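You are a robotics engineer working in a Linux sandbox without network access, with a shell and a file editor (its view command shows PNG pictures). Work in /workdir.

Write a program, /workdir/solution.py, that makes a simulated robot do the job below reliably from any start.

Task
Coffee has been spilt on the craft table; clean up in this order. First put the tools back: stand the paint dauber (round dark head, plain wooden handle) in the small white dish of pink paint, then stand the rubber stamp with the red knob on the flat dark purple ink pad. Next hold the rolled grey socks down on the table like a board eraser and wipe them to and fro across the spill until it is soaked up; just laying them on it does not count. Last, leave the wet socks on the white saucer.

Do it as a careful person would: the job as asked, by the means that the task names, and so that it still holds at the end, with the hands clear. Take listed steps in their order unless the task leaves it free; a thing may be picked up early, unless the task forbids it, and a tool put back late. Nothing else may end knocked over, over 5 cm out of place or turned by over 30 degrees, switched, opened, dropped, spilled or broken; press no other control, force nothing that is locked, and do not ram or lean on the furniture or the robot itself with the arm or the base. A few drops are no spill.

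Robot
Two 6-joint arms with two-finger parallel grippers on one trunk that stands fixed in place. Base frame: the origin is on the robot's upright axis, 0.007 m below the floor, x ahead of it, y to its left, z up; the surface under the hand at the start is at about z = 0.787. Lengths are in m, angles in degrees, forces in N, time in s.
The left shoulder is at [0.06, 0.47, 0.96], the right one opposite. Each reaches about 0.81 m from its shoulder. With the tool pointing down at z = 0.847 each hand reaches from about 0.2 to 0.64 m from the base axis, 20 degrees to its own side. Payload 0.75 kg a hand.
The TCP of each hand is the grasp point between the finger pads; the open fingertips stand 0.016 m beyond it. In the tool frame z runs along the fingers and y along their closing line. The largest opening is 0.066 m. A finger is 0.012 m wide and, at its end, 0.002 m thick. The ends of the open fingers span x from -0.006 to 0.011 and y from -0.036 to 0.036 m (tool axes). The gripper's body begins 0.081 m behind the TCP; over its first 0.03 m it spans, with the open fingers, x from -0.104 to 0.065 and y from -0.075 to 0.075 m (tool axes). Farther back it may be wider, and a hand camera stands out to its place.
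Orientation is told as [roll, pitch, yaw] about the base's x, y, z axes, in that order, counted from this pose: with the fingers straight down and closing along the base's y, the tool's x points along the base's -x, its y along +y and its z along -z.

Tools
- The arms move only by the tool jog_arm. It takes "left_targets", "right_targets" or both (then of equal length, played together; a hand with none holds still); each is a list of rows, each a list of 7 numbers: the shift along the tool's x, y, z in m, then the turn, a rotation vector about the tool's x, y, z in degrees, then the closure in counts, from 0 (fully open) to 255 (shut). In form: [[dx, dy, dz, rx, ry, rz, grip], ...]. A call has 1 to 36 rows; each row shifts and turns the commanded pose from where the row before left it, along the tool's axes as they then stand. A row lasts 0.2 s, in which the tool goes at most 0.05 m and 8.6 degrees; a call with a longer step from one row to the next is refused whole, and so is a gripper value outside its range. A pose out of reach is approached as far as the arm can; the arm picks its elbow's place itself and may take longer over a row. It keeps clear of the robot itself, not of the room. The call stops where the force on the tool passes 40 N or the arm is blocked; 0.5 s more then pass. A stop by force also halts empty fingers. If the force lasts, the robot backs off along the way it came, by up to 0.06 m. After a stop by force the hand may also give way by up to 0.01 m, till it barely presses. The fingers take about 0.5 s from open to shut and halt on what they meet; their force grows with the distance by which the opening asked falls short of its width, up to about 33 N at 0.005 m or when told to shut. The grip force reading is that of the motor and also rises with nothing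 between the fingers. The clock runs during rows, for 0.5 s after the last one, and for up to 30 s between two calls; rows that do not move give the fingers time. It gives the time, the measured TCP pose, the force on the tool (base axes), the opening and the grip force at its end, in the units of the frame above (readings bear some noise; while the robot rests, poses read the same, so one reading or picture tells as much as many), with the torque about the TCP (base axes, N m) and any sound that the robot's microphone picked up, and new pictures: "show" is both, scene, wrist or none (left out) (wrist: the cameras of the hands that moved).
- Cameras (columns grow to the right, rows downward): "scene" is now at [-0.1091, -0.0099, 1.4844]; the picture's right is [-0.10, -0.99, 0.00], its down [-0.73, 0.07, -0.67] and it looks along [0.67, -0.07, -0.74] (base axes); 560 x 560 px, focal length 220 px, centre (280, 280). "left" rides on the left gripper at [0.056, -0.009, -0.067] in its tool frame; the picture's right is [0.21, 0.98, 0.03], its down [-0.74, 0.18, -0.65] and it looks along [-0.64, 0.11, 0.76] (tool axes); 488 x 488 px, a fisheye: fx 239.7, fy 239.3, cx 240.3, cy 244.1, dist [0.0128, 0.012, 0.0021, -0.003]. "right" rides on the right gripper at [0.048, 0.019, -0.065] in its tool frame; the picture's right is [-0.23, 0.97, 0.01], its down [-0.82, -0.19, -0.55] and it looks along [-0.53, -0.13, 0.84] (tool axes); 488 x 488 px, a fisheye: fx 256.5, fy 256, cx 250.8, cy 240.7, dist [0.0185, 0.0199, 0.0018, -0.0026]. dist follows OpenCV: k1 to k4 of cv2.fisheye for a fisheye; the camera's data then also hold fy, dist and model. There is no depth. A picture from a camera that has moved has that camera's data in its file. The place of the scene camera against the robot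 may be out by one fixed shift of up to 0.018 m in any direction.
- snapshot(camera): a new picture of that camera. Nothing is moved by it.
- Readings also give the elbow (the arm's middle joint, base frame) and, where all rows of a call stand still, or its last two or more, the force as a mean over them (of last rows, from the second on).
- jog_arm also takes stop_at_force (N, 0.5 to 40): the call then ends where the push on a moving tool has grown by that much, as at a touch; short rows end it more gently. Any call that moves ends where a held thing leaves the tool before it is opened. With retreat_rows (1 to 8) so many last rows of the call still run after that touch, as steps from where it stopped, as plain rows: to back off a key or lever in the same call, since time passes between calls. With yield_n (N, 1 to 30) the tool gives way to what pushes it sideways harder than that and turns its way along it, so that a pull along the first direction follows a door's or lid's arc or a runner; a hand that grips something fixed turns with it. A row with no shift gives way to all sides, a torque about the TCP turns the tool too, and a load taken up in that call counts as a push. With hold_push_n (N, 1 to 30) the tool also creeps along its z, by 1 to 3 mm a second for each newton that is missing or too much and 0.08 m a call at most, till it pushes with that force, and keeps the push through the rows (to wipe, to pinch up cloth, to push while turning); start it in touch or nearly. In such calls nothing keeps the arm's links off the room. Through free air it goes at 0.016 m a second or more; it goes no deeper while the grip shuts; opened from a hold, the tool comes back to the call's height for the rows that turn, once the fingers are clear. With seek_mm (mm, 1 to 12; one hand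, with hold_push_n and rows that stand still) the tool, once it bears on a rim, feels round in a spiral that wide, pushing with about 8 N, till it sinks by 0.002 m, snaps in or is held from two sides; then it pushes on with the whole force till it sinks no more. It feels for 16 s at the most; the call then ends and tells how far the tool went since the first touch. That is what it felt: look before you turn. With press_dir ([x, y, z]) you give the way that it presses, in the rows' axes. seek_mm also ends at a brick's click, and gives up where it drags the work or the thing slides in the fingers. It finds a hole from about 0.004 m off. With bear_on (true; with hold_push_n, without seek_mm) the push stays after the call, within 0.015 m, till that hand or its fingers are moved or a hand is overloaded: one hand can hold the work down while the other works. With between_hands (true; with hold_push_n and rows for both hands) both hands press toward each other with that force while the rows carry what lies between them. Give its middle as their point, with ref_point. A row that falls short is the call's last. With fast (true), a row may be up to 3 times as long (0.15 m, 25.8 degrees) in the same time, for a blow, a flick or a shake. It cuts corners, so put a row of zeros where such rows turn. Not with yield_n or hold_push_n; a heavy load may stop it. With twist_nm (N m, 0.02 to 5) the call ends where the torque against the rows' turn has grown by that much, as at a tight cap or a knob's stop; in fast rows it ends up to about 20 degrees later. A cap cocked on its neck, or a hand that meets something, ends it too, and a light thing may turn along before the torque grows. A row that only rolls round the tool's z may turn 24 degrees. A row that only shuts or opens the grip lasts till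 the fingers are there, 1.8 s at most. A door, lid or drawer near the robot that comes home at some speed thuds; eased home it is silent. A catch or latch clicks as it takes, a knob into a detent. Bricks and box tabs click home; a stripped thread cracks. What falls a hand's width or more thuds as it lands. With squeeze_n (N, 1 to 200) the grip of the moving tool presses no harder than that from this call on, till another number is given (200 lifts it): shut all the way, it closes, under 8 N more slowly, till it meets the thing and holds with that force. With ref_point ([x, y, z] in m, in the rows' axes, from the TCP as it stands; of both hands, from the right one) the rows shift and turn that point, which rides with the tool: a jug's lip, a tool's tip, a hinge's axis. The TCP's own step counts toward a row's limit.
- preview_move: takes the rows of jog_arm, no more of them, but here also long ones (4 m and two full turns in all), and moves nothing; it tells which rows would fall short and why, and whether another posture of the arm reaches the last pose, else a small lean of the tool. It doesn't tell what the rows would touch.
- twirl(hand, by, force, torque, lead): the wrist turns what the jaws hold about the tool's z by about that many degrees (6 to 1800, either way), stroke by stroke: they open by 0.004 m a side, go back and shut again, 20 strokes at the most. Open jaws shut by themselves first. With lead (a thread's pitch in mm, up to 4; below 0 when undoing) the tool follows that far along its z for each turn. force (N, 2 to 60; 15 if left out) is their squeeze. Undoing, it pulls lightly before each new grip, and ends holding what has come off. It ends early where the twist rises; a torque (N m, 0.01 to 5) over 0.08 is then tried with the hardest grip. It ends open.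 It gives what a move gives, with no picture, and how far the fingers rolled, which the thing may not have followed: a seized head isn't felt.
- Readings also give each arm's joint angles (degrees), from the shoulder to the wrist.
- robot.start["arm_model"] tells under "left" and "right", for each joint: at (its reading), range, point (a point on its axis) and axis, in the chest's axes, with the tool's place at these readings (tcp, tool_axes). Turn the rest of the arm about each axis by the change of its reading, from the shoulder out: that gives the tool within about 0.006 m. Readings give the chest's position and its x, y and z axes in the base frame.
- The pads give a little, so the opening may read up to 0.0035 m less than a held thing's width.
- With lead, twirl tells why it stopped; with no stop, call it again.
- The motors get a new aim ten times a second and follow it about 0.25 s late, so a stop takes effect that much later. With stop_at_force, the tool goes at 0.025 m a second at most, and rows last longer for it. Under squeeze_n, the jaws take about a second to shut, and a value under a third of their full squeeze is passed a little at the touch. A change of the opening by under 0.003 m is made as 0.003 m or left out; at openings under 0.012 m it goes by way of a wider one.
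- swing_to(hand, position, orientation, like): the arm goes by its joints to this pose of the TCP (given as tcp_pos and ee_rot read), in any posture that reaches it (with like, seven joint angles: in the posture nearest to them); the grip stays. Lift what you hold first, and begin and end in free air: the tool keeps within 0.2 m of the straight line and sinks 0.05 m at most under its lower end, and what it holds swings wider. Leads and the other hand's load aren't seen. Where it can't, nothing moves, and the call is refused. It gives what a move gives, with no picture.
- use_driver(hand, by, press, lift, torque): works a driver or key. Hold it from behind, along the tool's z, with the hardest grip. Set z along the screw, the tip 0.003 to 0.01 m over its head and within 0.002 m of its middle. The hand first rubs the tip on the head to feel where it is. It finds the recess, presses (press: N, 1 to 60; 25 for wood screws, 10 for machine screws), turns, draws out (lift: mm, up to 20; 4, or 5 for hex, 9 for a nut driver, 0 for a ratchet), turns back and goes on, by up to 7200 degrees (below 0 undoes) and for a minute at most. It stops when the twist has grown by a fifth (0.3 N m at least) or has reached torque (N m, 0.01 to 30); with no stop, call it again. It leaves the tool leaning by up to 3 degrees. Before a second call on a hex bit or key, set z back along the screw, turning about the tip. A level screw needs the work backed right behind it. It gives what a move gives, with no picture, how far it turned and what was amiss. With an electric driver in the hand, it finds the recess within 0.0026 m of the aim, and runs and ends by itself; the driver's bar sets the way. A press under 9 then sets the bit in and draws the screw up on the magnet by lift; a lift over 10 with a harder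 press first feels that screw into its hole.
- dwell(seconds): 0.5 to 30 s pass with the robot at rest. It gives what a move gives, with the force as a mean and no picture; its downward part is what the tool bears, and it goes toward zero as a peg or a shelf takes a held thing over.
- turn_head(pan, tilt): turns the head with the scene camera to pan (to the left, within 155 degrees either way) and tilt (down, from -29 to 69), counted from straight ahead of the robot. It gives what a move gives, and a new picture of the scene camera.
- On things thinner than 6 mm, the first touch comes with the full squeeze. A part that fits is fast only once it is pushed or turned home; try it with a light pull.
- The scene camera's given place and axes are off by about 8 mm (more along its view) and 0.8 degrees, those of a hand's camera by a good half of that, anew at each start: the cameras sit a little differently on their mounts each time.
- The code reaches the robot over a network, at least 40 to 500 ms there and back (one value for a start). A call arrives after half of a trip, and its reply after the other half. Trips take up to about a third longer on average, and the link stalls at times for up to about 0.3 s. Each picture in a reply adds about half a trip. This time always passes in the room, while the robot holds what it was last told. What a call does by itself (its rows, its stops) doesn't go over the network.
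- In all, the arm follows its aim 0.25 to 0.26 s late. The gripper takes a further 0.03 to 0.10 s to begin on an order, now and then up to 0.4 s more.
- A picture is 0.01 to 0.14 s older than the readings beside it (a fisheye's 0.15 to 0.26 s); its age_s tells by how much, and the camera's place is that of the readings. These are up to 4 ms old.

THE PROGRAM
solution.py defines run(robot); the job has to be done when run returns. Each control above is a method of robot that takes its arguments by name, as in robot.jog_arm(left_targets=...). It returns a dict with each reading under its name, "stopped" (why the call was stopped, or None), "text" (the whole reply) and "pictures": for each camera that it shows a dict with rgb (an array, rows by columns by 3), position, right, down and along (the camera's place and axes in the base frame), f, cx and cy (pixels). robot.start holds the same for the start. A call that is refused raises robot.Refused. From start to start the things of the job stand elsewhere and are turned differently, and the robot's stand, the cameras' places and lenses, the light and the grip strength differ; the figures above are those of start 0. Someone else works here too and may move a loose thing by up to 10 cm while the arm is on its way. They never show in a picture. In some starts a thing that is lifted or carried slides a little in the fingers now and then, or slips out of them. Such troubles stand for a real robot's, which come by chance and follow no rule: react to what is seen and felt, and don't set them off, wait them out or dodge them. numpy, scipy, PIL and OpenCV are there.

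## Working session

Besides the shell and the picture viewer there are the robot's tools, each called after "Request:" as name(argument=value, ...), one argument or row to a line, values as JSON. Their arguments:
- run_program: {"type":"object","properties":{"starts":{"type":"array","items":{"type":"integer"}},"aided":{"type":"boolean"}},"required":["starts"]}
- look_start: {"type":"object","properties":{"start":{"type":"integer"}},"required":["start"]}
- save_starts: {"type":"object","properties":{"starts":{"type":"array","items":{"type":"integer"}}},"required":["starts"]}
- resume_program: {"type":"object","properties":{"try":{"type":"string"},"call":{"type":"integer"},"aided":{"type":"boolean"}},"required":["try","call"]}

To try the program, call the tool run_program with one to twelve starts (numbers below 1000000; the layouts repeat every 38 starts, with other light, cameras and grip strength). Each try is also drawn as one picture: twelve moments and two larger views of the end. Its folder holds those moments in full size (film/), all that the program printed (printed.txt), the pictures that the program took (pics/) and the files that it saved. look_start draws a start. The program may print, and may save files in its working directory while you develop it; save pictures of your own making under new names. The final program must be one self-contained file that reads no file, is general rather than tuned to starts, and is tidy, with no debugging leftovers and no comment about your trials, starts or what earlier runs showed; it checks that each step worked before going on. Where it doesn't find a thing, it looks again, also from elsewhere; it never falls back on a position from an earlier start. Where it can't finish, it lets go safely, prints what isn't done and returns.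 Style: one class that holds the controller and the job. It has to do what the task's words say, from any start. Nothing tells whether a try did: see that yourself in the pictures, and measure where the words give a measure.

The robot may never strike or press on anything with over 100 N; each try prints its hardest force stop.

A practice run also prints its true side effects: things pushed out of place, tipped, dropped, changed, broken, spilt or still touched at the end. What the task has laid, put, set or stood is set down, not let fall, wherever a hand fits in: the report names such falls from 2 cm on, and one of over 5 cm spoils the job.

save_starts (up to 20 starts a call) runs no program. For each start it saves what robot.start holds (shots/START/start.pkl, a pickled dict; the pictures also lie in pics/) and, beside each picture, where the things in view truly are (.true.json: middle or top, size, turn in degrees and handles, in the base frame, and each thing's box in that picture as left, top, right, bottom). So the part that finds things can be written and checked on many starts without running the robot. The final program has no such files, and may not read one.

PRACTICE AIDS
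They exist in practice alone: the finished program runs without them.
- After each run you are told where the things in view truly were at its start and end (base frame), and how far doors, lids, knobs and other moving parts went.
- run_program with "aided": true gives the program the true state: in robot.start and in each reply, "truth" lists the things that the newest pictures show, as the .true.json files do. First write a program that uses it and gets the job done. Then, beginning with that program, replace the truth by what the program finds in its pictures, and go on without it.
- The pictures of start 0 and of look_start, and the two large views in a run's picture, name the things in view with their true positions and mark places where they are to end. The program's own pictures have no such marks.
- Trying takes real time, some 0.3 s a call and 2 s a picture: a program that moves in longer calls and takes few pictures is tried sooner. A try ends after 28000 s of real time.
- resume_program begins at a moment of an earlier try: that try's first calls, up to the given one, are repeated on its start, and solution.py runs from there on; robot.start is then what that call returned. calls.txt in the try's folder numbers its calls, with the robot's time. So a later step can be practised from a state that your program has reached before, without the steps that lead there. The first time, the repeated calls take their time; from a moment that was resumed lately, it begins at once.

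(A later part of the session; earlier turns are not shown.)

```bash
cd /workdir && cat src/c_arms.py
```

```text
# ---------------------------------------------------------------- the arms
# A pose is (x, y, z, heading, tilt): the TCP, and the way and the angle by which the fingertips lean from straight down.

SIDES = {"right": -1, "left": 1}
SHOULDERS = {hand: np.array([0.06, 0.47 * side, 0.96]) for hand, side in SIDES.items()}
UPPER_ARM, FOREARM, HAND = 0.3059, 0.3, 0.1997
PLANNED_STRETCH, LONGEST_STRETCH = 0.582, 0.596
STAND_EDGE, STAND_TOP = 0.185, 0.835
DOWN = np.diag([-1.0, 1.0, -1.0])
RISE = np.array([0.0, 0.0, 1.0, 0.0, 0.0])
PINCH = np.array([0.0015, 0.0, -0.006])
# Waist, shoulder and elbow, in degrees: how far each trails its command when it moves, and how far it sags.
FRICTION, SAG = np.array([0.08, 1.1, 0.42]), np.array([0.0, 0.7, 0.2])
NEVER = 1000.0
LANE_PITCH, WIPE_STRIDE = 0.04, 0.016
# Aiming this far under the table presses with about 8 N and pushes the hand outward by the second figure.
WIPE_PRESS, WIPE_SPLAY = 0.007, 0.005


def other_hand(hand):
    return "left" if hand == "right" else "right"


def tool_axes(pose):
    return turn("yz", np.stack([-pose[..., 4], pose[..., 3]], -1)) @ DOWN


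def wrist_of(hand, pose):
    return pose[..., :3] - HAND * tool_axes(pose)[..., 2] - SHOULDERS[hand]


def arm_angles(hand, pose):
    """Waist, shoulder (from upright) and elbow (from straight), in degrees."""
    wrist = wrist_of(hand, pose)
    stretch = np.clip(length(wrist), 0.1, LONGEST_STRETCH)
    elbow = np.arccos((stretch ** 2 - UPPER_ARM ** 2 - FOREARM ** 2) / (2 * UPPER_ARM * FOREARM))
    shoulder = np.arctan2(length(wrist[..., :2]), wrist[..., 2])
    shoulder = shoulder - np.arctan2(FOREARM * np.sin(elbow), UPPER_ARM + FOREARM * np.cos(elbow))
    return np.stack([bearing(wrist), np.degrees(shoulder), np.degrees(elbow)], -1)


def forearm_axes(angles):
    return turn("ZY", np.stack([angles[..., 0], angles[..., 1] + angles[..., 2]], -1))


def with_lead(hand, pose, lead):
    """The TCP and the tool's axes when waist, shoulder and elbow are turned further by `lead`."""
    angles = arm_angles(hand, pose)
    forearm = forearm_axes(angles + lead)
    tool = forearm @ forearm_axes(angles).T @ tool_axes(pose)
    upper_arm = turn("ZY", (angles + lead)[:2])
    return SHOULDERS[hand] + UPPER_ARM * upper_arm[:, 2] + FOREARM * forearm[:, 2] + HAND * tool[:, 2], tool


def glide(hand, start, end, shares, bulge=0.0):
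    """Poses at the given shares of the way from start to end, which goes round the shoulder."""
    ends = []
    for pose in (start, end):
        wrist = wrist_of(hand, pose)
        ends.append(np.array([bearing(wrist), length(wrist[:2]), *pose[2:]]))
    poses = ends[0] + shares[:, None] * (ends[1] - ends[0])
    radius = poses[:, 1] + bulge * np.sin(np.pi * shares)
    wrists = SHOULDERS[hand] + radius[:, None] * turn("z", poses[:, 0])[..., 0]
    poses[:, :2] = (wrists + HAND * tool_axes(poses)[..., 2])[:, :2]
    return poses


def eased(hand, start, end, stride, bulge=0.0):
    """One pose a row from start to end, at `stride` metres a row on average, setting off and arriving gently."""
    way = length(np.diff(glide(hand, start, end, np.linspace(0, 1, 12), bulge)[:, :3], axis=0)).sum()
    rows = int(max(way / stride, np.abs(end[3:] - start[3:]).max() / 5)) + 2
    return glide(hand, start, end, 0.5 - 0.5 * np.cos(np.linspace(0, np.pi, rows + 1)[1:]), bulge)


def grip_poses(name, feet, headings, tilts):
    """The poses that hold a thing standing at `feet`; the three arguments broadcast."""
    poses = np.stack(np.broadcast_arrays(*np.moveaxis(feet, -1, 0), headings, tilts), -1).astype(float)
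    poses[..., :3] += SHAPES[name].grip_height * UP - tool_axes(poses) @ PINCH
    return poses


def drawn_back(poses, rise):
    """Poses higher by `rise` and a little back along the fingers, from where the hand's camera sees the work."""
    poses = poses + rise * RISE
    poses[..., :2] -= 0.8 * rise * tool_axes(poses)[..., :2, 2]
    return poses


def hand_points(poses, opening):
    """Points on the two fingers, the camera and the gripper's body, eight for each."""
    finger = np.linspace([[-3, 2, 16], [8, 3, 16]], [[-24, 8, -55], [20, 32, -55]], 4).reshape(-1, 3) / 1000
    finger += (0, opening / 2, 0)
    camera = block(18, 32, -95, -55) + (0.055, 0, 0)
    body = np.array([(x, side * y, -81) for x, y in ((-104, 30), (-40, 75), (0, 75), (40, 75)) for side in (1, -1)]) / 1000
    local = np.array([finger, finger * (1, -1, 1), camera, body])
    return poses[..., None, None, :3] + np.einsum("...ij,gpj->...gpi", tool_axes(poses), local)


def arm_parts(hand, elbow, tcp, tool):
    """Convex parts that enclose an arm."""
    joints = [SHOULDERS[hand] - 0.1 * UP, SHOULDERS[hand], np.array(elbow), tcp - HAND * tool[:, 2]]
    ball = lathe((15, -32), (35, 0), (15, 32), sides=10)
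    gripper = [np.vstack([block(10, 38, 0, 16), block(32, 75, -140, -60)]), block(88, 28, -150, -65) - (0.016, 0, 0)]
    return [np.vstack([a + ball, b + ball]) for a, b in zip(joints, joints[1:])] + [tcp + part @ tool.T for part in gripper]


def strain(hand, poses):
    """How awkward poses are for an arm; NEVER where it cannot take them."""
    angles = arm_angles(hand, poses)
    stretch = length(wrist_of(hand, poses))
    fingers = np.einsum("...ji,...j->...i", forearm_axes(angles), tool_axes(poses)[..., 2])
    twist = np.abs(poses[..., 3] - angles[..., 0])
    unfit = (stretch > PLANNED_STRETCH) | (stretch < 0.17) | (fingers[..., 0] < 0.15) | (fingers[..., 2] < -0.5) | (twist > 140)
    return NEVER * unfit + ramp(stretch, 0.54, PLANNED_STRETCH) ** 2 + ramp(fingers[..., 0], 0.35, 0.15) + (twist / 150) ** 2


def grip_costs(hand, poses, room, shift):
    """What it costs to come down to poses with the hand open: the arm's strain and nearness to other things."""
    stages = np.array([poses, drawn_back(poses, 0.03)])
    clearance = lookup(room, hand_points(stages, 2 * OPEN_HALF) - shift).min((0, -1))
    crowding = (2 * ramp(clearance, 0.03, 0) ** 2 + 10 * ramp(clearance, 0.006, 0)).sum(-1)
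    tilt = poses[..., 4]
    leaning = 0.5 * ((tilt - 15) / 25) ** 2 + 3 * ramp(tilt, 40, 55)
    return strain(hand, poses) + crowding + leaning


def wiping_lanes(wet, pivot):
    """A line over wet points in steps of one row: to and fro along arcs about the pivot, from the inside out."""
    radii, angles = length(wet - pivot), bearing(wet - pivot)
    spread = max(np.ptp(radii) / 2 - 0.012, 0)
    line = []
    for radius in (radii.min() + radii.max()) / 2 + np.linspace(-spread, spread, int(np.ceil(2 * spread / LANE_PITCH)) + 1):
        covered = angles[np.abs(radii - radius) <= max(0.03, np.abs(radii - radius).min())]
        half = max(np.radians(np.ptp(covered)) * radius / 2 + 0.01, 0.04)
        steps = np.linspace(-half, half, int(2 * half / WIPE_STRIDE) + 2)
        arc = pivot + radius * turn("z", (covered.min() + covered.max()) / 2 + np.degrees(steps / radius))[:, :2, 0]
        if line:
            line += list(np.linspace(line[-1], arc[0], int(length(arc[0] - line[-1]) / WIPE_STRIDE) + 2))
        line += [*arc, *arc[::-1]]
    return np.array(line)
```

```bash
cd /workdir && sed -n 1,300p src/d_job.py
```

```text
# ---------------------------------------------------------------- the controller and the job

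RELAY_COST = 1.5
ATTEMPTS = 10
WIPE_MARGINS = (0.012, 0.007, 0.002, -0.003, -0.008)
OPEN, SHUT = 0, 255
ROWS_A_CALL = 36


class TableCleaner:
    """Drives the robot through the job. A step that fails raises RuntimeError and is tried anew after a fresh look."""

    def __init__(self, robot):
        self.robot = robot
        self.reading = robot.start
        self.arms = {hand: SimpleNamespace(grip=OPEN, bias=-SAG, mount=np.zeros(3), calibrated=False) for hand in SIDES}
        for hand, arm in self.arms.items():
            self.take_up_pose(hand)
            arm.aim, arm.aim_known = self.tcp(hand), True
        self.gains = {}
        self.things = {}
        self.misses = {name: [] for name in SHAPES}
        self.shifts = []
        self.held = None
        self.at_home = set()
        self.wet, self.spill, self.clutter, self.free = np.zeros((4, *CELLS.shape[:2]), bool)
        self.wiping_begun = False
        self.wiping_rounds = dict.fromkeys(SIDES, 0)

    # ------------------------------------------------------------ moving

    def tcp(self, hand):
        return np.array(self.reading[f"{hand}_tcp_pos"]), turn("xyz", self.reading[f"{hand}_ee_rot"]) @ DOWN

    def pose(self, hand):
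        return np.r_[self.tcp(hand)[0], self.arms[hand].goal[3:]]

    def opening(self, hand):
        return self.reading[f"{hand}_opening"]

    def holds(self, hand):
        return self.held is not None and self.held.hand == hand

    def take_up_pose(self, hand):
        """Go on from where the arm is read to be, when its command is not known."""
        arm = self.arms[hand]
        tcp, tool = self.tcp(hand)
        heading = wrap(bearing(tool[:, 1]) - 90 - bearing(tcp - SHOULDERS[hand])) + bearing(tcp - SHOULDERS[hand])
        fingers = tool[:, 2] @ turn("z", heading)
        arm.goal = np.r_[tcp, heading, np.degrees(np.arctan2(fingers[0], -fingers[2]))]
        arm.play = np.zeros(3)
        arm.aim, arm.aim_known = with_lead(hand, arm.goal, arm.bias), False

    def rows_to(self, hand, pose):
        arm = self.arms[hand]
        (old_tcp, tool), arm.aim = arm.aim, with_lead(hand, pose, arm.bias + FRICTION * arm.play)
        shift, rotation = arm.aim[0] - old_tcp, spin_of(tool.T @ arm.aim[1])
        count = int(max(length(shift) / 0.049, np.degrees(length(rotation)) / 8.5)) + 1
        return [[*(shift / count @ tool @ spin(rotation * row / count)).tolist(), *np.degrees(rotation / count).tolist(), arm.grip]
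                for row in range(count)]

    def jog(self, hand, rows, show="none"):
        for first in range(0, len(rows), ROWS_A_CALL):
            self.reading = self.robot.jog_arm(**{f"{hand}_targets": rows[first:first + ROWS_A_CALL]},
                                              show=show if first + ROWS_A_CALL >= len(rows) else "none")
            if self.holds(hand) and self.opening(hand) < SHAPES[self.held.name].grip_width[0]:
                self.take_up_pose(hand)
                self.let_go()
                raise RuntimeError("it slipped out of the fingers")
            if self.reading["stopped"]:
                self.take_up_pose(hand)
                raise RuntimeError(f"the {hand} arm was stopped ({self.reading['stopped']})")
        return self.reading.get("pictures")

    def rest(self, hand, rows, show="none"):
        return self.jog(hand, [[0, 0, 0, 0, 0, 0, self.arms[hand].grip]] * rows, show)

    def follow(self, hand, start, poses, show="none"):
        """Play one pose a row, with each joint's command led by its friction in the way that it turns."""
        arm = self.arms[hand]
        rows = []
        for pose, turned in zip(poses, np.diff(arm_angles(hand, np.array([start, *poses])), axis=0)):
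            arm.play = np.clip(arm.play + np.clip(turned / 0.1, -1, 1), -1, 1)
            rows += self.rows_to(hand, pose)
        arm.goal = np.array(poses[-1])
        return self.jog(hand, rows + [[0, 0, 0, 0, 0, 0, arm.grip]] * (0 if show == "none" else 2), show)

    def move(self, hand, *goals, stride=0.02, bulge=0.0, show="none"):
        """Go through free air by way of the goals, and learn from where the arm comes to rest."""
        stops = [self.pose(hand), *goals]
        poses = np.vstack([eased(hand, a, b, stride, bulge) for a, b in zip(stops, stops[1:])])
        pictures = self.follow(hand, stops[0], poses, show)
        missing = arm_angles(hand, goals[-1]) - arm_angles(hand, self.pose(hand))
        self.arms[hand].bias = np.clip(self.arms[hand].bias + 0.7 * missing, -SAG - 1.2, -SAG + 1.2)
        return pictures

    @staticmethod
    def check_reach(hand, pose):
        if length(wrist_of(hand, pose)) > LONGEST_STRETCH - 0.002:
            raise RuntimeError("the place is further off than planned")

    def lower_to_touch(self, hand, pose):
        """Come down on `pose` in small steps until the held thing bears and the arm stays behind its command."""
        self.check_reach(hand, pose)
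        self.move(hand, pose + 0.014 * RISE, stride=0.01)
        least = self.pose(hand)[2] - self.arms[hand].goal[2]
        for rise in np.arange(0.01, -0.035, -0.004):
            self.follow(hand, self.arms[hand].goal, [pose + (rise + 0.002) * RISE, pose + rise * RISE])
            held_up = self.pose(hand)[2] - self.arms[hand].goal[2]
            least = min(least, held_up)
            if held_up - least > (0.004 if rise < 0 else 0.008):
                return
        raise RuntimeError("nothing bore it where it was to be set down")

    def set_grip(self, hand, grip):
        self.arms[hand].grip = grip
        self.rest(hand, 3)

    def let_go(self):
        """Open the holding hand; the thing is next looked for where the hand had it."""
        hand, thing = self.held.hand, self.held_thing()
        thing.foot -= self.shift(hand, thing.foot)
        self.things[thing.name] = thing_at(thing.name, at_height(thing.foot, ROUGH_TABLE_Z), turn("z", bearing(thing.axes[:, 0])))
        self.held = None
        self.set_grip(hand, OPEN)

    def park(self, hand):
        """Take an empty hand up and out of the scene camera's way."""
        arm = self.arms[hand]
        goal = np.array([0.33, SHOULDERS[hand][1], 1.05, 0, 0])
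        if arm.grip != OPEN:
            self.set_grip(hand, OPEN)
        if length(arm.goal - goal) > 0.01:
            pose = self.pose(hand)
            self.move(hand, drawn_back(pose, max(ROUGH_TABLE_Z + 0.15 - pose[2], 0)), goal, stride=0.03)
        self.confirm_aim(hand)

    def confirm_aim(self, hand):
        """Make the arm's command known again after a stop."""
        arm = self.arms[hand]
        if not arm.aim_known:
            tcp, tool = arm.aim
            self.reading = self.robot.swing_to(hand=hand, position=tcp.tolist(), like=self.reading[f"{hand}_joint angles"],
                                               orientation=Rotation.from_matrix(tool @ DOWN).as_euler("xyz", degrees=True).tolist())
            arm.aim_known = True

    def carry(self, goal, show="none"):
        """Take the held thing to a pose, round the tall things where that saves lifting it over them."""
        hand = self.held.hand
        start, shift = self.pose(hand), self.shift(hand, goal)
        tops = ROUGH_TABLE_Z + shift[2] + ndimage.maximum_filter(self.heights(self.held.name), 9)
        load = np.vstack(body_of(self.held))
        routes = []
        for bulge in (0, -0.05, -0.1, -0.15):
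            way = glide(hand, start, goal, np.linspace(0, 1, 30), bulge)
            points = np.concatenate([hand_points(way, self.opening(hand)).reshape(len(way), -1, 3),
                                     way[:, None, :3] + load @ tool_axes(way).swapaxes(1, 2)], 1)
            height = max((lookup(tops, points - shift) + 0.022 + way[:, None, 2] - points[..., 2]).max(), goal[2])
            routes.append((height - 0.15 * bulge, height, bulge))
        _, height, bulge = min(routes)
        if height > start[2] + 0.004:
            self.move(hand, start + (height - start[2]) * RISE, stride=0.015)
        self.confirm_aim(hand)
        pictures = self.move(hand, goal + (height - goal[2]) * RISE, bulge=bulge, show="none" if height > goal[2] else show)
        return self.move(hand, goal, stride=0.015, show=show) if height > goal[2] else pictures

    # ------------------------------------------------------------ looking

    def shift(self, hand, place):
        """What to add to a place on the scene camera's map to get the place at which a hand finds it."""
        if not self.shifts:
            return np.zeros(3)
        weights = [(1 if by == hand else 0.1) / (0.05 + length(at[:2] - place[:2])) ** 2 for by, at, _ in self.shifts]
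        return np.average([shift for _, _, shift in self.shifts], axis=0, weights=weights)

    def held_thing(self):
        tcp, tool = self.tcp(self.held.hand)
        return thing_at(self.held.name, tcp + tool @ self.held.foot, tool @ self.held.axes)

    def hold(self, hand, thing):
        """Note how a thing sits in the hand."""
        tcp, tool = self.tcp(hand)
        self.held = thing_at(thing.name, (thing.foot - tcp) @ tool, tool.T @ thing.axes)
        self.held.hand = hand

    def view(self, camera, pictures=None):
        """A camera's picture, ready for finding things, with the robot itself blanked out."""
        picture = (pictures or self.robot.snapshot(camera=camera)["pictures"])[camera]
        if camera not in self.gains:
            self.gains[camera] = white_balance(np.asarray(picture["rgb"], np.uint8))
        if camera == "scene":
            view = make_view(picture, self.gains[camera], 0)
            parts = [part for hand in SIDES for part in arm_parts(hand, self.reading[f"{hand}_elbow"], *self.tcp(hand))]
            view.hidden |= silhouette(view, parts + (body_of(self.held_thing()) if self.held else []), 7)
        else:
            tcp, tool = self.tcp(camera)
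            view = make_view(picture, self.gains[camera], tool @ self.arms[camera].mount)
            finger = np.vstack([FINGER, FINGER_ROOT]) + (0, self.opening(camera) / 2, 0)
            view.hidden |= silhouette(view, [tcp + finger * (1, side, 1) @ tool.T for side in (1, -1)], 2)
        view.hidden |= meet_level(view, view.rays, STAND_TOP)[..., 0] < STAND_EDGE
        return view

    def calibrate(self, hand):
        """Find the hand camera's true place and its colour cast, with the open fingers seen against the room."""
        pictures = self.robot.start["pictures"]
        picture = pictures[hand] if hand in pictures else self.robot.snapshot(camera=hand)["pictures"][hand]
        self.gains[hand] = white_balance(np.asarray(picture["rgb"], np.uint8))
        mount, contrast = mount_error(picture, *self.tcp(hand))
        if contrast > 0.3:
            self.arms[hand].mount = mount

    def level_of(self, name):
        return ROUGH_TABLE_Z + (SHAPES[SHAPES[name].home].seat if name in self.at_home else 0)

    def update_things(self, view):
        """Enter what the scene camera shows in the map; tell for each thing if it is there, moved, gone or hidden."""
        states = {}
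        for name in SHAPES:
            if not self.held or name != self.held.name:
                states[name] = self.update_thing(view, name)
                if states[name] != "gone":
                    view.hidden |= silhouette(view, body_of(self.things[name]), 1)
        return states

    def update_thing(self, view, name):
        old, level = self.things.get(name), self.level_of(name)
        allowed = sum(around(miss, 0.03) for miss in self.misses[name]) < 2
        if old:
            old = thing_at(name, at_height(old.foot, level), old.axes)
            hidden = view.hidden[silhouette(view, [point_of(old, part) for part in SHAPES[name].coloured])]
            if hidden.sum() >= 0.4 * hidden.size:
                return "hidden"
            allowed = allowed & around(old.foot, 0.17)
        thing = find(view, name, level, allowed, old)
        if thing and old and length(thing.foot - old.foot) < 0.02:
            self.things[name] = thing
            return "there"
        if thing and thing.in_view > 0.6 and thing.match > GOOD_MATCH:
            self.things[name] = thing
            return "moved"
        return "gone"

    def update_table(self, view):
        """Map where the table is wet, free or cluttered; what is hidden stays as it was last seen."""
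        seen = from_above(view, np.ones(view.hidden.shape), ROUGH_TABLE_Z) > 0.99
        coffee, bare = (from_above(view, mask, ROUGH_TABLE_Z) > 0.5 for mask in (view.masks["coffee"], view.bare))
        if not self.wiping_begun:
            self.spill = ndimage.binary_fill_holes(largest_patch(ndimage.binary_opening(coffee | self.wet & ~seen, iterations=2)))
        self.wet = np.where(seen, coffee, self.wet) & (distance_from(self.spill) < 0.025)
        self.clutter = ndimage.binary_opening(np.where(seen, ~bare, self.clutter), iterations=2) & ~self.spill
        self.free = ndimage.binary_closing(np.where(seen, bare, self.free))

    def draw_aside(self, hand):
        """Hold a thing out of the scene camera's way, over the freest part of the table on its hand's side."""
        middle = CELLS[self.spill].mean(0)[1] if self.spill.any() else 0
        space = distance_from(~self.free | (self.heights(self.held.name) > 0))
        merit = np.minimum(space, 0.06) - 0.3 * length((CELLS - (0.38, middle + 0.29 * SIDES[hand])) * (0.5, 1))
        place = at_height(CELLS.reshape(-1, 2)[merit.argmax()], ROUGH_TABLE_Z)
        foot = place + self.shift(hand, place) + 0.06 * UP
        self.carry(self.holding_poses(foot, bearing(foot - SHOULDERS[hand])))

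    def survey(self):
        """Clear the view and map the table; things that are not found are searched for from elsewhere."""
        for hand in sorted(SIDES, key=self.holds):
            self.draw_aside(hand) if self.holds(hand) else self.park(hand)
        for pan in (None, None, 0, -25, 15):
            view = self.view("scene", None if pan is None else self.robot.turn_head(pan=pan, tilt=50)["pictures"])
            gone = [name for name, state in self.update_things(view).items() if state == "gone"]
            self.update_table(view)
            self.things = {name: thing for name, thing in self.things.items() if name not in gone}
            if not gone:
                break
        else:
            self.search_with_hands()
        self.at_home = {name for name in self.at_home if self.is_over_home(name)}

    def is_over_home(self, name):
        home = SHAPES[name].home
        if name not in self.things or home not in self.things:
            return False
        return length((self.things[name].foot - self.things[home].foot)[:2]) < SHAPES[home].leeway + 0.01

    def search_with_hands(self):
        for hand, side in SIDES.items():
            for y in (0.58, 0.33, 0.08):
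                missing = [name for name in SHAPES if name not in self.things]
                if not missing:
                    break
                place = np.array([0.38, side * y, ROUGH_TABLE_Z + 0.2])
                view = self.view(hand, self.move(hand, np.r_[place, 0, 0], stride=0.03, show="wrist"))
                for name in missing:
                    thing = find(view, name, ROUGH_TABLE_Z, around(place, 0.35))
                    if thing and thing.match > GOOD_MATCH and thing.in_view > 0.7:
                        thing.foot = at_height(thing.foot - self.shift(hand, thing.foot), ROUGH_TABLE_Z)
                        self.things[name] = thing
            self.park(hand)

    def place_of(self, name):
```

```bash
cd /workdir && sed -n 301,600p src/d_job.py; cat debug_tail.py summ.py dev.py ed.py build.sh
```

```text
        if name not in self.things:
            raise RuntimeError(f"the {name} was not found")
        return self.things[name]

    def check_unmoved(self, pictures):
        """Make sure that the plan still fits the table; the names of the things that are seen in their places."""
        states = self.update_things(self.view("scene", pictures))
        for name, state in states.items():
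            if state == "moved":
                raise RuntimeError(f"the {name} has moved")
        return {name for name, state in states.items() if state == "there"}

    def sight(self, hand, view, name, unmoved):
        """Find a mapped thing with a hand's camera, and note how far off the map is there."""
        mapped = self.place_of(name)
        expected = thing_at(name, mapped.foot + self.shift(hand, mapped.foot), mapped.axes)
        thing = find(view, name, expected.foot[2], around(expected.foot, 0.08), expected)
        doubted_before = any(length(miss - mapped.foot) < 0.01 for miss in self.misses[name])
        if thing is None or thing.match < GOOD_MATCH:
            self.misses[name].append(self.things.pop(name).foot)
            raise RuntimeError(f"the hand's camera does not show the {name} where it was expected")
        if length(thing.foot - expected.foot) > 0.03 and name not in unmoved and not doubted_before:
            self.misses[name].append(mapped.foot)
            raise RuntimeError(f"the {name} may have moved")
        self.shifts.append((hand, mapped.foot, thing.foot - mapped.foot))
        return thing

    def sight_again(self, view, thing):
        again = fit(view, thing)
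        if again.match < GOOD_MATCH or length(again.foot - thing.foot) > 0.035:
            raise RuntimeError(f"the {thing.name} is no longer where it was")
        return again

    # ------------------------------------------------------------ planning

    def heights(self, *without):
        """How high things stand on each cell of the map."""
        heights = 0.035 * self.clutter
        heights[CELLS[..., 0] + self.shift(None, np.array([STAND_EDGE, 0]))[0] < STAND_EDGE] = STAND_TOP - ROUGH_TABLE_Z
        for name, thing in self.things.items():
            for part in body_of(thing) if name not in without else []:
                heights = np.maximum(heights, footprint(part) * (part[:, 2].max() - ROUGH_TABLE_Z))
        return heights

    def room(self, *without):
        """The distance from each point over the table to the nearest thing."""
        return ndimage.distance_transform_edt(self.heights(*without)[..., None] <= np.arange(0, 0.15, CELL)) * CELL

    def grips(self, hand, name, feet, tilts, room, along=None):
        """For each foot and tilt, the cost of the best heading and its pose; `along` fixes the heading's line."""
        feet = np.atleast_2d(feet)
        shift = self.shift(hand, feet.mean(0))
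        outward = bearing(feet - SHOULDERS[hand])[:, None, None]
        twists = np.arange(-75, 76, 15) if along is None else wrap(along + np.array([0, 180]) - outward)
        poses = grip_poses(name, feet[:, None, None] + shift, outward + twists, np.array(tilts)[:, None])
        costs = grip_costs(hand, poses, room, shift)
        return costs.min(-1), np.take_along_axis(poses, costs.argmin(-1)[..., None, None], -2)[..., 0, :]

    def wet_beyond(self, hand, tilts):
        """For each tilt, the wet cells that the socks cannot reach in that hand."""
        reach = PLANNED_STRETCH + 0.015 + HAND * np.sin(np.radians(tilts))
        return length(CELLS[self.wet] - SHOULDERS[hand][:2]) > np.atleast_1d(reach)[:, None]

    def home_grips(self, hand, name, tilts, room):
        home = SHAPES[name].home
        costs, poses = self.grips(hand, name, self.place_of(home).foot + SHAPES[home].seat * UP, tilts, room)
        if name == "socks" and self.may_wipe(other_hand(hand)):
            costs = costs + 20 * (self.wet_beyond(hand, tilts).any(1) | (not self.may_wipe(hand) and not self.is_soaked_up()))
        return costs[0], poses[0]

    def relay_grips(self, hand, name, tilts, room):
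        """For each tilt, the best free spot at which the other hand can take the thing over: cost and pose."""
        blocked = ~self.free | (self.heights(name) > 0)
        radius = 0.04 if name == "socks" else 0.03
        penalty = 8 * ramp(distance_from(blocked) - radius, 0.04, 0.005) ** 2
        if name in TOOLS:
            penalty += 5 * ramp(distance_from(self.wet) - radius, 0.02, -0.01)
        usable = (distance_from(blocked) > radius + 0.005) & (np.abs(CELLS[..., 1]) < 0.22) & (CELLS[..., 0] < 0.6)
        usable &= (np.indices(usable.shape) % 4 == 0).all(0)
        if not usable.any():
            return np.full(len(tilts), NEVER), np.zeros((len(tilts), 5))
        spots, along = at_height(CELLS[usable], ROUGH_TABLE_Z), None if SHAPES[name].is_round else 90
        taker, few_tilts = other_hand(hand), np.arange(5, SHAPES[name].most_tilt + 1, 10)
        home = SHAPES[name].home
        onward = self.grips(taker, name, spots, few_tilts, room, along)[0]
        onward = onward + self.grips(taker, name, self.place_of(home).foot + SHAPES[home].seat * UP, few_tilts, room)[0]
        costs, poses = self.grips(hand, name, spots, tilts, room, along)
        costs = costs + (RELAY_COST + penalty[usable] + onward.min(1))[:, None]
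        if name == "socks" and self.may_wipe(hand):
            costs = costs + 5 * (self.wet_beyond(hand, tilts) & self.wet_beyond(taker, 20)).any(1)
        return costs.min(0), poses[costs.argmin(0), np.arange(len(tilts))]

    def plan_pick(self, name):
        """The hand and the pose with which the whole errand is easiest."""
        form, thing = SHAPES[name], self.place_of(name)
        room, tilts = self.room(name, form.home), np.arange(0, form.most_tilt + 1, 5)
        options = []
        for hand in SIDES:
            costs, poses = self.grips(hand, name, thing.foot, tilts, room, None if form.is_round else bearing(thing.axes[:, 0]))
            fit_tilts = costs[0] < min(costs.min() + 8, NEVER)
            if fit_tilts.any():
                onward = [plan(hand, name, tilts[fit_tilts], room)[0] for plan in (self.home_grips, self.relay_grips)]
                totals = costs[0, fit_tilts] + np.min(onward, 0)
                options.append((totals.min(), hand, poses[0, fit_tilts][totals.argmin()]))
        cost, hand, pose = min(options, key=lambda option: option[0], default=(NEVER, None, None))
        if cost >= NEVER:
            raise RuntimeError("it is out of reach")
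        return hand, pose

    def plan_strokes(self, margin):
        """Lines of poses that wipe what this hand can reach, keeping the socks `margin` away from other things."""
        hand = self.held.hand
        shift = self.shift(hand, CELLS[self.spill].mean(0))

        def poses_at(places):
            feet = at_height(places, ROUGH_TABLE_Z) + shift
            return self.holding_poses(feet, bearing(feet - SHOULDERS[hand]))

        near = distance_from(self.wet) < 0.09
        poses = poses_at(CELLS[near])
        standing = self.heights("socks") > 0
        gaps = distance_from(standing) - distance_from(~standing)
        socks = poses[:, None, :3] + body_of(self.held)[0] @ tool_axes(poses).swapaxes(1, 2)
        hand_room = lookup(self.room("socks"), hand_points(poses, self.opening(hand)) - shift + 0.003 * UP).min((1, 2))
        allowed = near.copy()
        allowed[near] = (strain(hand, poses) < NEVER) & (lookup(gaps, socks - shift).min(1) > margin) & (hand_room > 0.01)
        if not allowed.any():
            return []
        distance, nearest = ndimage.distance_transform_edt(~allowed, CELL, return_indices=True)
        wet = self.wet & (distance < 0.045)
        groups, count = ndimage.label(distance_from(wet) < 0.025)
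        strokes = []
        for group in range(1, count + 1):
            line = wiping_lanes(CELLS[wet & (groups == group)], (SHOULDERS[hand] - shift)[:2])
            cells = tuple(np.clip(np.round((line - ZONE_LOW) / CELL).astype(int), 0, np.array(wet.shape) - 1).T)
            line = np.where(allowed[cells][:, None], line, CELLS[nearest[0][cells], nearest[1][cells]])
            pieces = np.split(line, 1 + np.flatnonzero(length(np.diff(line, axis=0)) > 0.045))
            strokes += [poses_at(piece) for piece in pieces if length(np.ptp(piece, axis=0)) > 0.015]
        return strokes

    def holding_poses(self, feet, headings):
        """The poses in which the held thing stands upright at `feet`."""
        upright = self.held.axes[:, 2]
        poses = np.stack(np.broadcast_arrays(*np.moveaxis(feet, -1, 0), headings, np.degrees(np.arctan2(-upright[0], -upright[2]))), -1)
        poses[..., :3] -= tool_axes(poses) @ self.held.foot
        return poses

    # ------------------------------------------------------------ the steps

    def pick(self, name):
        """Steer the fingers round a thing by the hand's camera and take it."""
        form = SHAPES[name]
        hand, pose = self.plan_pick(name)
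        pictures = self.move(hand, drawn_back(pose, 0.08) + 0.04 * RISE, drawn_back(pose, 0.08), stride=0.03, show="both")
        thing = self.sight(hand, self.view(hand, pictures), name, self.check_unmoved(pictures))
        heading = pose[3] if form.is_round else pose[3] + wrap(bearing(thing.axes[:, 0]) - pose[3], 180)

        def goal_at(rise):
            foot = point_of(thing, form.grip_height * UP) - form.grip_height * UP
            return drawn_back(grip_poses(name, foot, heading, pose[4]), rise)

        self.check_reach(hand, goal_at(0))
        for rise, tolerance in ((0.04, 0.005), (0, 0.004 if name in TOOLS else 0.012)):
            for _ in range(4):
                thing = self.sight_again(self.view(hand, self.move(hand, goal_at(rise), stride=0.012, show="wrist")), thing)
                if length((goal_at(rise) - self.pose(hand))[:3] * (1, 1, 0.7)) < tolerance:
                    break
        self.set_grip(hand, SHUT)
        if not form.grip_width[0] < self.opening(hand) < form.grip_width[1]:
            raise RuntimeError("the fingers did not close on it")
        tcp, tool = self.tcp(hand)
        foot = at_height(tcp + tool @ PINCH, thing.foot[2])
        self.hold(hand, thing_at(name, foot, turn("z", heading)))

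    def deliver(self):
        """Set the held thing down in its place, or else where the other hand can take it on."""
        hand, name = self.held.hand, self.held.name
        home = SHAPES[name].home
        room = self.room(name, home)
        tilts = self.holding_poses(np.zeros((1, 3)), 0)[:, 4]
        (home_cost, home_pose), (relay_cost, relay_pose) = (plan(hand, name, tilts, room) for plan in (self.home_grips, self.relay_grips))
        goes_home = home_cost[0] <= relay_cost[0]
        if min(home_cost[0], relay_cost[0]) >= NEVER:
            raise RuntimeError(f"the {home} is out of reach")
        pose = home_pose[0] if goes_home else relay_pose[0]
        foot = pose[:3] + tool_axes(pose) @ PINCH - SHAPES[name].grip_height * UP
        pictures = self.carry(drawn_back(self.holding_poses(foot, pose[3]), 0.02) + 0.03 * RISE, show="both")
        unmoved = self.check_unmoved(pictures)
        if name in TOOLS:
            view = self.view(hand, pictures)
            self.hold(hand, self.sight_again(view, self.held_thing()))
            if goes_home:
                hide_behind(view, self.held_thing(), home, 5)
                seat = self.sight(hand, view, home, unmoved)
                foot = point_of(seat, SHAPES[home].seat * UP)
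                self.check_reach(hand, self.holding_poses(foot, pose[3]))
                self.move(hand, self.holding_poses(foot, pose[3]) + 0.035 * RISE, stride=0.012)
        self.lower_to_touch(hand, self.holding_poses(foot, pose[3]))
        self.follow(hand, self.pose(hand), [self.pose(hand)])
        self.let_go()
        pictures = self.move(hand, drawn_back(self.pose(hand), 0.07), stride=0.012, show="wrist")
        if goes_home and name in TOOLS:
            self.check_standing(self.view(hand, pictures), thing_at(name, foot, np.eye(3)), seat)
        if goes_home:
            self.at_home.add(name)

    def check_standing(self, view, tool, seat):
        tool = self.sight_again(view, tool)
        hide_behind(view, tool, seat.name, 3)
        seat = self.sight_again(view, seat)
        if lean_of(tool) > 18 or length((tool.foot - seat.foot)[:2]) > SHAPES[seat.name].leeway:
            raise RuntimeError(f"it does not stand well on the {seat.name}")

    def is_soaked_up(self):
        return self.wiping_begun and self.wet.sum() <= 0.015 * self.spill.sum()

    def may_wipe(self, hand):
        return self.wet.sum() > 1 and self.wiping_rounds[hand] < len(WIPE_MARGINS)

    def wipe(self):
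        """Rub the held socks over the wet places, look, and go over what is left."""
        hand = self.held.hand
        while self.may_wipe(hand):
            strokes = self.plan_strokes(WIPE_MARGINS[self.wiping_rounds[hand]])
            for stroke in strokes:
                self.check_unmoved(self.carry(stroke[0] + 0.025 * RISE, show="scene"))
                self.wiping_begun = True
                self.lower_to_touch(hand, stroke[0])
                lowest = self.pose(hand)[2] - 0.006
                for piece in np.array_split(stroke, len(stroke) // 24 + 1):
                    piece[:, :2] -= WIPE_SPLAY * unit(piece[:, :2] - SHOULDERS[hand][:2])
                    piece[:, 2] = max(self.pose(hand)[2], lowest) - WIPE_PRESS
                    self.follow(hand, self.arms[hand].goal, piece)
            self.wiping_rounds[hand] += 1
            if strokes:
                self.survey()

    def work(self):
        """Do the first thing that is not yet done, over and over, each time from a fresh look at the table."""
        name, attempts = ERRANDS[0], dict.fromkeys(ERRANDS, 0)
        while attempts[name] < ATTEMPTS:
            try:
                self.survey()
                if len(self.at_home) == len(ERRANDS):
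                    return
                if not self.held:
                    name = next(name for name in ERRANDS if name not in self.at_home)
                    self.pick(name)
                if name == "socks":
                    self.wipe()
                self.deliver()
            except (RuntimeError, self.robot.Refused) as setback:
                print(f"{name}: {setback}")
            attempts[name] += 1

    def give_up(self):
        """Put down what is held, where it is, and clear the hands."""
        for hand in SIDES:
            try:
                if self.holds(hand):
                    self.lower_to_touch(hand, self.holding_poses(self.things[self.held.name].foot, self.pose(hand)[3]))
            except (RuntimeError, self.robot.Refused) as setback:
                print(setback)

    def run(self):
        for hand in SIDES:
            self.calibrate(hand)
        self.work()
        self.give_up()
        undone = [f"the {name} not on the {SHAPES[name].home}" for name in ERRANDS if name not in self.at_home]
        undone += [] if self.is_soaked_up() else ["the coffee not soaked up"]
        print("Not done: " + "; ".join(undone) if undone else "Done.")


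def run(robot):
    TableCleaner(robot).run()


# ================= development only
def run(robot):
    import pickle, time, traceback
    np.set_printoptions(precision=3, suppress=True, linewidth=220)
    TN = {'dauber':'paint dauber','stamp':'rubber stamp','socks':'rolled socks','dish':'dish of pink paint','pad':'ink pad','saucer':'saucer'}
    out = open('trace.txt', 'w'); log = []; truth = {}; depth = [0]; maps = []
    def say(*a): print(' ' * depth[0], *a, file=out, flush=True)
    def note(r, what):
        for t in r.get('truth', []):
            if not (t['name'] == 'rubber stamp' and t['centre'][1] < -.6): truth[t['name']] = t
        log.append(dict(what=what, r={k: v for k, v in r.items() if k not in ('pictures', 'truth')}, truth=dict(truth),
                        pics={c: {k: v for k, v in p.items() if k != 'rgb'} for c, p in (r.get('pictures') or {}).items()}))
    class Proxy:
        start = robot.start; Refused = robot.Refused
        def __getattr__(s, n):
            def call(**kw):
                r = getattr(robot, n)(**kw); note(r, n)
                extra = [l for l in r['text'].split('\n') if not l.startswith(('left_','right_','chest','head','time','right joints','left joints'))]
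                if n != 'snapshot' and (r['stopped'] or extra): say('!!', len(log) - 1, n, r['stopped'], extra)
                return r
            return call
    note(robot.start, 'start')
    job = TableCleaner(Proxy())
    def fmt(x):
        if isinstance(x, SimpleNamespace) and hasattr(x, 'foot'):
            t = truth.get(TN[x.name]); e = ''
            if t: e = f" err {((x.foot - [*t['centre'][:2], t['foot_top_z'][0]]) * 1000).round()} truetilt {t['tilt']}"
            return f"<{x.name} {x.foot} m{x.match:.2f} v{x.in_view:.2f} lean {lean_of(x):.0f} yaw {bearing(x.axes[:, 0]):.0f}{e}>"
        if isinstance(x, (SimpleNamespace, dict)): return '.'
        if isinstance(x, np.ndarray): return str(x) if x.size < 7 else f'arr{x.shape}'
        if isinstance(x, (list, tuple)): return '(' + ' '.join(map(fmt, x)) + ')'
        return str(x)
    def trace(name, enter):
        f = getattr(job, name)
        def g(*a, **k):
            if enter: say(f"#{len(log) - 1} t{job.reading['time']} > {name}", *map(fmt, a))
            depth[0] += 1
            try: r = f(*a, **k)
            except Exception as e: say('xx', name, repr(e)); raise
            finally: depth[0] -= 1
            if name == 'follow':
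                h = a[0]; arm = job.arms[h]
                say(f"#{len(log) - 1} {h[0]} to {arm.goal} miss {((job.pose(h) - arm.goal)[:3] * 1000).round(1)} play {arm.play.round(1)} bias {arm.bias.round(2)} F{length(np.array(job.reading[h + '_ft_force'])):.0f} op {job.opening(h)}")
            elif name == 'update_things':
                say(f"#{len(log) - 1} scene", *[f"{n[:3]}:{s}" + (f"{job.things[n].match:.2f}" if s in ('there', 'moved') else '') for n, s in r.items()]); [say('    ', fmt(job.things[n])) for n, s in r.items() if s == 'moved']
            elif name == 'update_table':
                say('wet', job.wet.sum(), 'of', job.spill.sum()); maps.append((len(log) - 1, job.wet, job.spill, job.clutter, job.free, dict(job.things)))
            elif name == 'plan_strokes':
                say('strokes', fmt(r)); maps.append((len(log) - 1, [s.copy() for s in r]))
            elif not enter: say(f"#{len(log) - 1} {name} =", fmt(r))
            return r
        setattr(job, name, g)
    for n in 'survey pick deliver wipe lower_to_touch let_go set_grip search_with_hands stand_up'.split():
        if hasattr(job, n): trace(n, True)
    for n in 'follow update_things update_table sight sight_again plan_pick plan_strokes'.split(): trace(n, False)
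    try:
        globals().get('EXPERIMENT', lambda j, say, truth: j.run())(job, say, truth)
    except Exception:
        traceback.print_exc(); say(traceback.format_exc())
    finally:
        say('mounts', {h: a.mount for h, a in job.arms.items()}, 'cpu', time.process_time(), 'time', job.reading['time'])
        pickle.dump(dict(log=log, maps=maps, gains=job.gains, mounts={h: a.mount for h, a in job.arms.items()}), open('log.pkl', 'wb'))
from dev import *
import re,os
for run in sorted(glob.glob(f'/workdir/runs/{sys.argv[1]}*'),key=lambda r:(r.split('_')[0],int(r.split('start')[1]))):
    D=pickle.load(open(run+'/log.pkl','rb')); T=open(run+'/trace.txt').read()
    low={}
    for n,m in re.findall(r'sight\w* = <(\w+) .*? m([\d.]+)',T): low[n[:3]]=min(low.get(n[:3],9),float(m))
    sl={}
    for n,m in re.findall(r'(\w\w\w):(?:there|moved)([\d.]+)',T): sl[n]=min(sl.get(n,9),float(m))
    o=f"{os.path.basename(run)} t{D['log'][-1]['r'].get('time') or D['log'][-2]['r'].get('time')} picks {''.join(x[:2]+' ' for x in re.findall(r'> pick (.+)',T))}wet {[int(x) for x in re.findall(r'wet (.+) of',T) if int(x)<700]} Fmax {max(map(int,re.findall(r' F([0-9]+) op',T)))} lowhand { {k:v for k,v in low.items() if v<.85} } lowscene { {k:v for k,v in sl.items() if v<.75} } gone {re.findall(r'(...):gone',T)}"
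    tr=D['log'][-1]['truth']
    if tr:
        first={}
        for e in D['log']:
            for k,v in e['truth'].items(): first.setdefault(k,v)
        C=lambda t,n:np.array(t[TN[n]]['centre'][:2])
        o+=' off '+str([int(length(C(tr,n)-C(tr,SHAPES[n].home))*1000) for n in ERRANDS])+' pushed '+str({k:int(length(np.subtract(v['centre'],first[k]['centre']))*1000) for k,v in tr.items() if k in('dish of pink paint','ink pad','saucer','label maker') and length(np.subtract(v['centre'],first[k]['centre']))>.0025})
    print(o)
    for l in T.split('\n'):
        if re.match(r' *(!!|Traceback)| {2}xx',l): print('    ',l.strip()[:220])
import glob,pickle,json,time,sys
from mont import mont
for f in sorted(glob.glob('/workdir/src/[a-z]_*.py')): exec(compile(open(f).read(),f,'exec'))
np.set_printoptions(precision=3,suppress=True,linewidth=200)
TN={'dauber':'paint dauber','stamp':'rubber stamp','socks':'rolled socks','dish':'dish of pink paint','pad':'ink pad','saucer':'saucer'}
def rpose(r,h): return np.array(r[h+'_tcp_pos']),turn('xyz',r[h+'_ee_rot'])@np.diag([-1.,1,-1])
def shot(s):
    d=pickle.load(open(f'/workdir/shots/{s}/start.pkl','rb')); th={}
    for c in['scene','left','right']:
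        for t in json.load(open(f'/workdir/shots/{s}/pics/000_{c}.true.json'))['things']:
            if not(t['name']=='rubber stamp' and t['centre'][1]<-.6): th[t['name']]=t
    return d,{k:th[v] for k,v in TN.items()}
def draw(view,things,txt=''):
    im=view.rgb[...,::-1].copy()
    im[view.hidden]=im[view.hidden]*.7+(60,0,0)
    for t in things:
        if t is None: continue
        F=SHAPES[t.name]
        for parts,col in[([*F.masking]+([F.window] if F.window is not None else []),(255,255,0)),(F.coloured,(0,255,0))]:
            m=silhouette(view,[point_of(t,p*t.size) for p in parts]).astype(np.uint8)
            cv2.drawContours(im,cv2.findContours(m,cv2.RETR_LIST,cv2.CHAIN_APPROX_NONE)[0],-1,col,1)
    if view.lens is not None: im=im[::-1,::-1].copy()
    cv2.putText(im,txt,(3,16),0,.55,(255,255,255),2)
    return im
def lean(t): return np.degrees(np.arccos(np.clip(t.axes[2,2],-1,1)))
class _R: Refused=KeyError
def load(run):
    run=glob.glob(f'/workdir/runs/{run}')[0]
    D=pickle.load(open(run+'/log.pkl','rb'))
    for c in('scene','left','right'):
        fs=sorted(glob.glob(f'{run}/pics/*_{c}.png')); es=[e for e in D['log'] if c in e['pics']]
        assert len(fs)==len(es),(len(fs),len(es))
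        for f,e in zip(fs,es): e['pics'][c]['file']=f
    return D
def job_at(D,i):
    r=_R(); r.start=[e['r'] for e in D['log'][:i+1] if 'right_tcp_pos' in e['r']][-1]
    j=TableCleaner(r); j.gains=D['gains']
    for h in SIDES: j.arms[h].mount=D['mounts'][h]
    return j
def view_at(D,i,c=None):
    P=D['log'][i]['pics']; c=c or [k for k in P if k!='scene'][0]
    return job_at(D,i).view(c,{c:dict(P[c],rgb=cv2.imread(P[c]['file'])[...,::-1])})
def true_at(D,i,n):
    T=D['log'][i]['truth'][TN[n]]
    return thing_at(n,[*T['centre'][:2],T['foot_top_z'][0]],turn('z',T['yaw']+90*(n=='socks')))
import re
def sub(f,old,new,n=1):
    p='/workdir/src/'+{'a':'a_shapes.py','b':'b_vision.py','c':'c_arms.py','d':'d_job.py'}[f]; s=open(p).read()
    assert s.count(old)>=1 and (n==0 or s.count(old)==n),(s.count(old),old)
    open(p,'w').write(s.replace(old,new))
def put(f,name,new):
    """replace a whole def"""
    p='/workdir/src/'+{'a':'a_shapes.py','b':'b_vision.py','c':'c_arms.py','d':'d_job.py'}[f]; s=open(p).read()
    m=re.search(r'^( *)def '+name+r'\(.*\n(?:(?:\1 .*|)\n)*',s,re.M); assert m,name
    body=m.group(0); tail=body[len(body.rstrip('\n')):]
    open(p,'w').write(s[:m.start()]+(new.strip('\n')+tail if new else '')+s[m.end():])
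#!/bin/bash
# ./build.sh [extra files appended]
cd /workdir && cat src/[a-z]_*.py "$@" > solution.py && python3 -c "import ast;ast.parse(open('solution.py').read())" && wc -l solution.py
```

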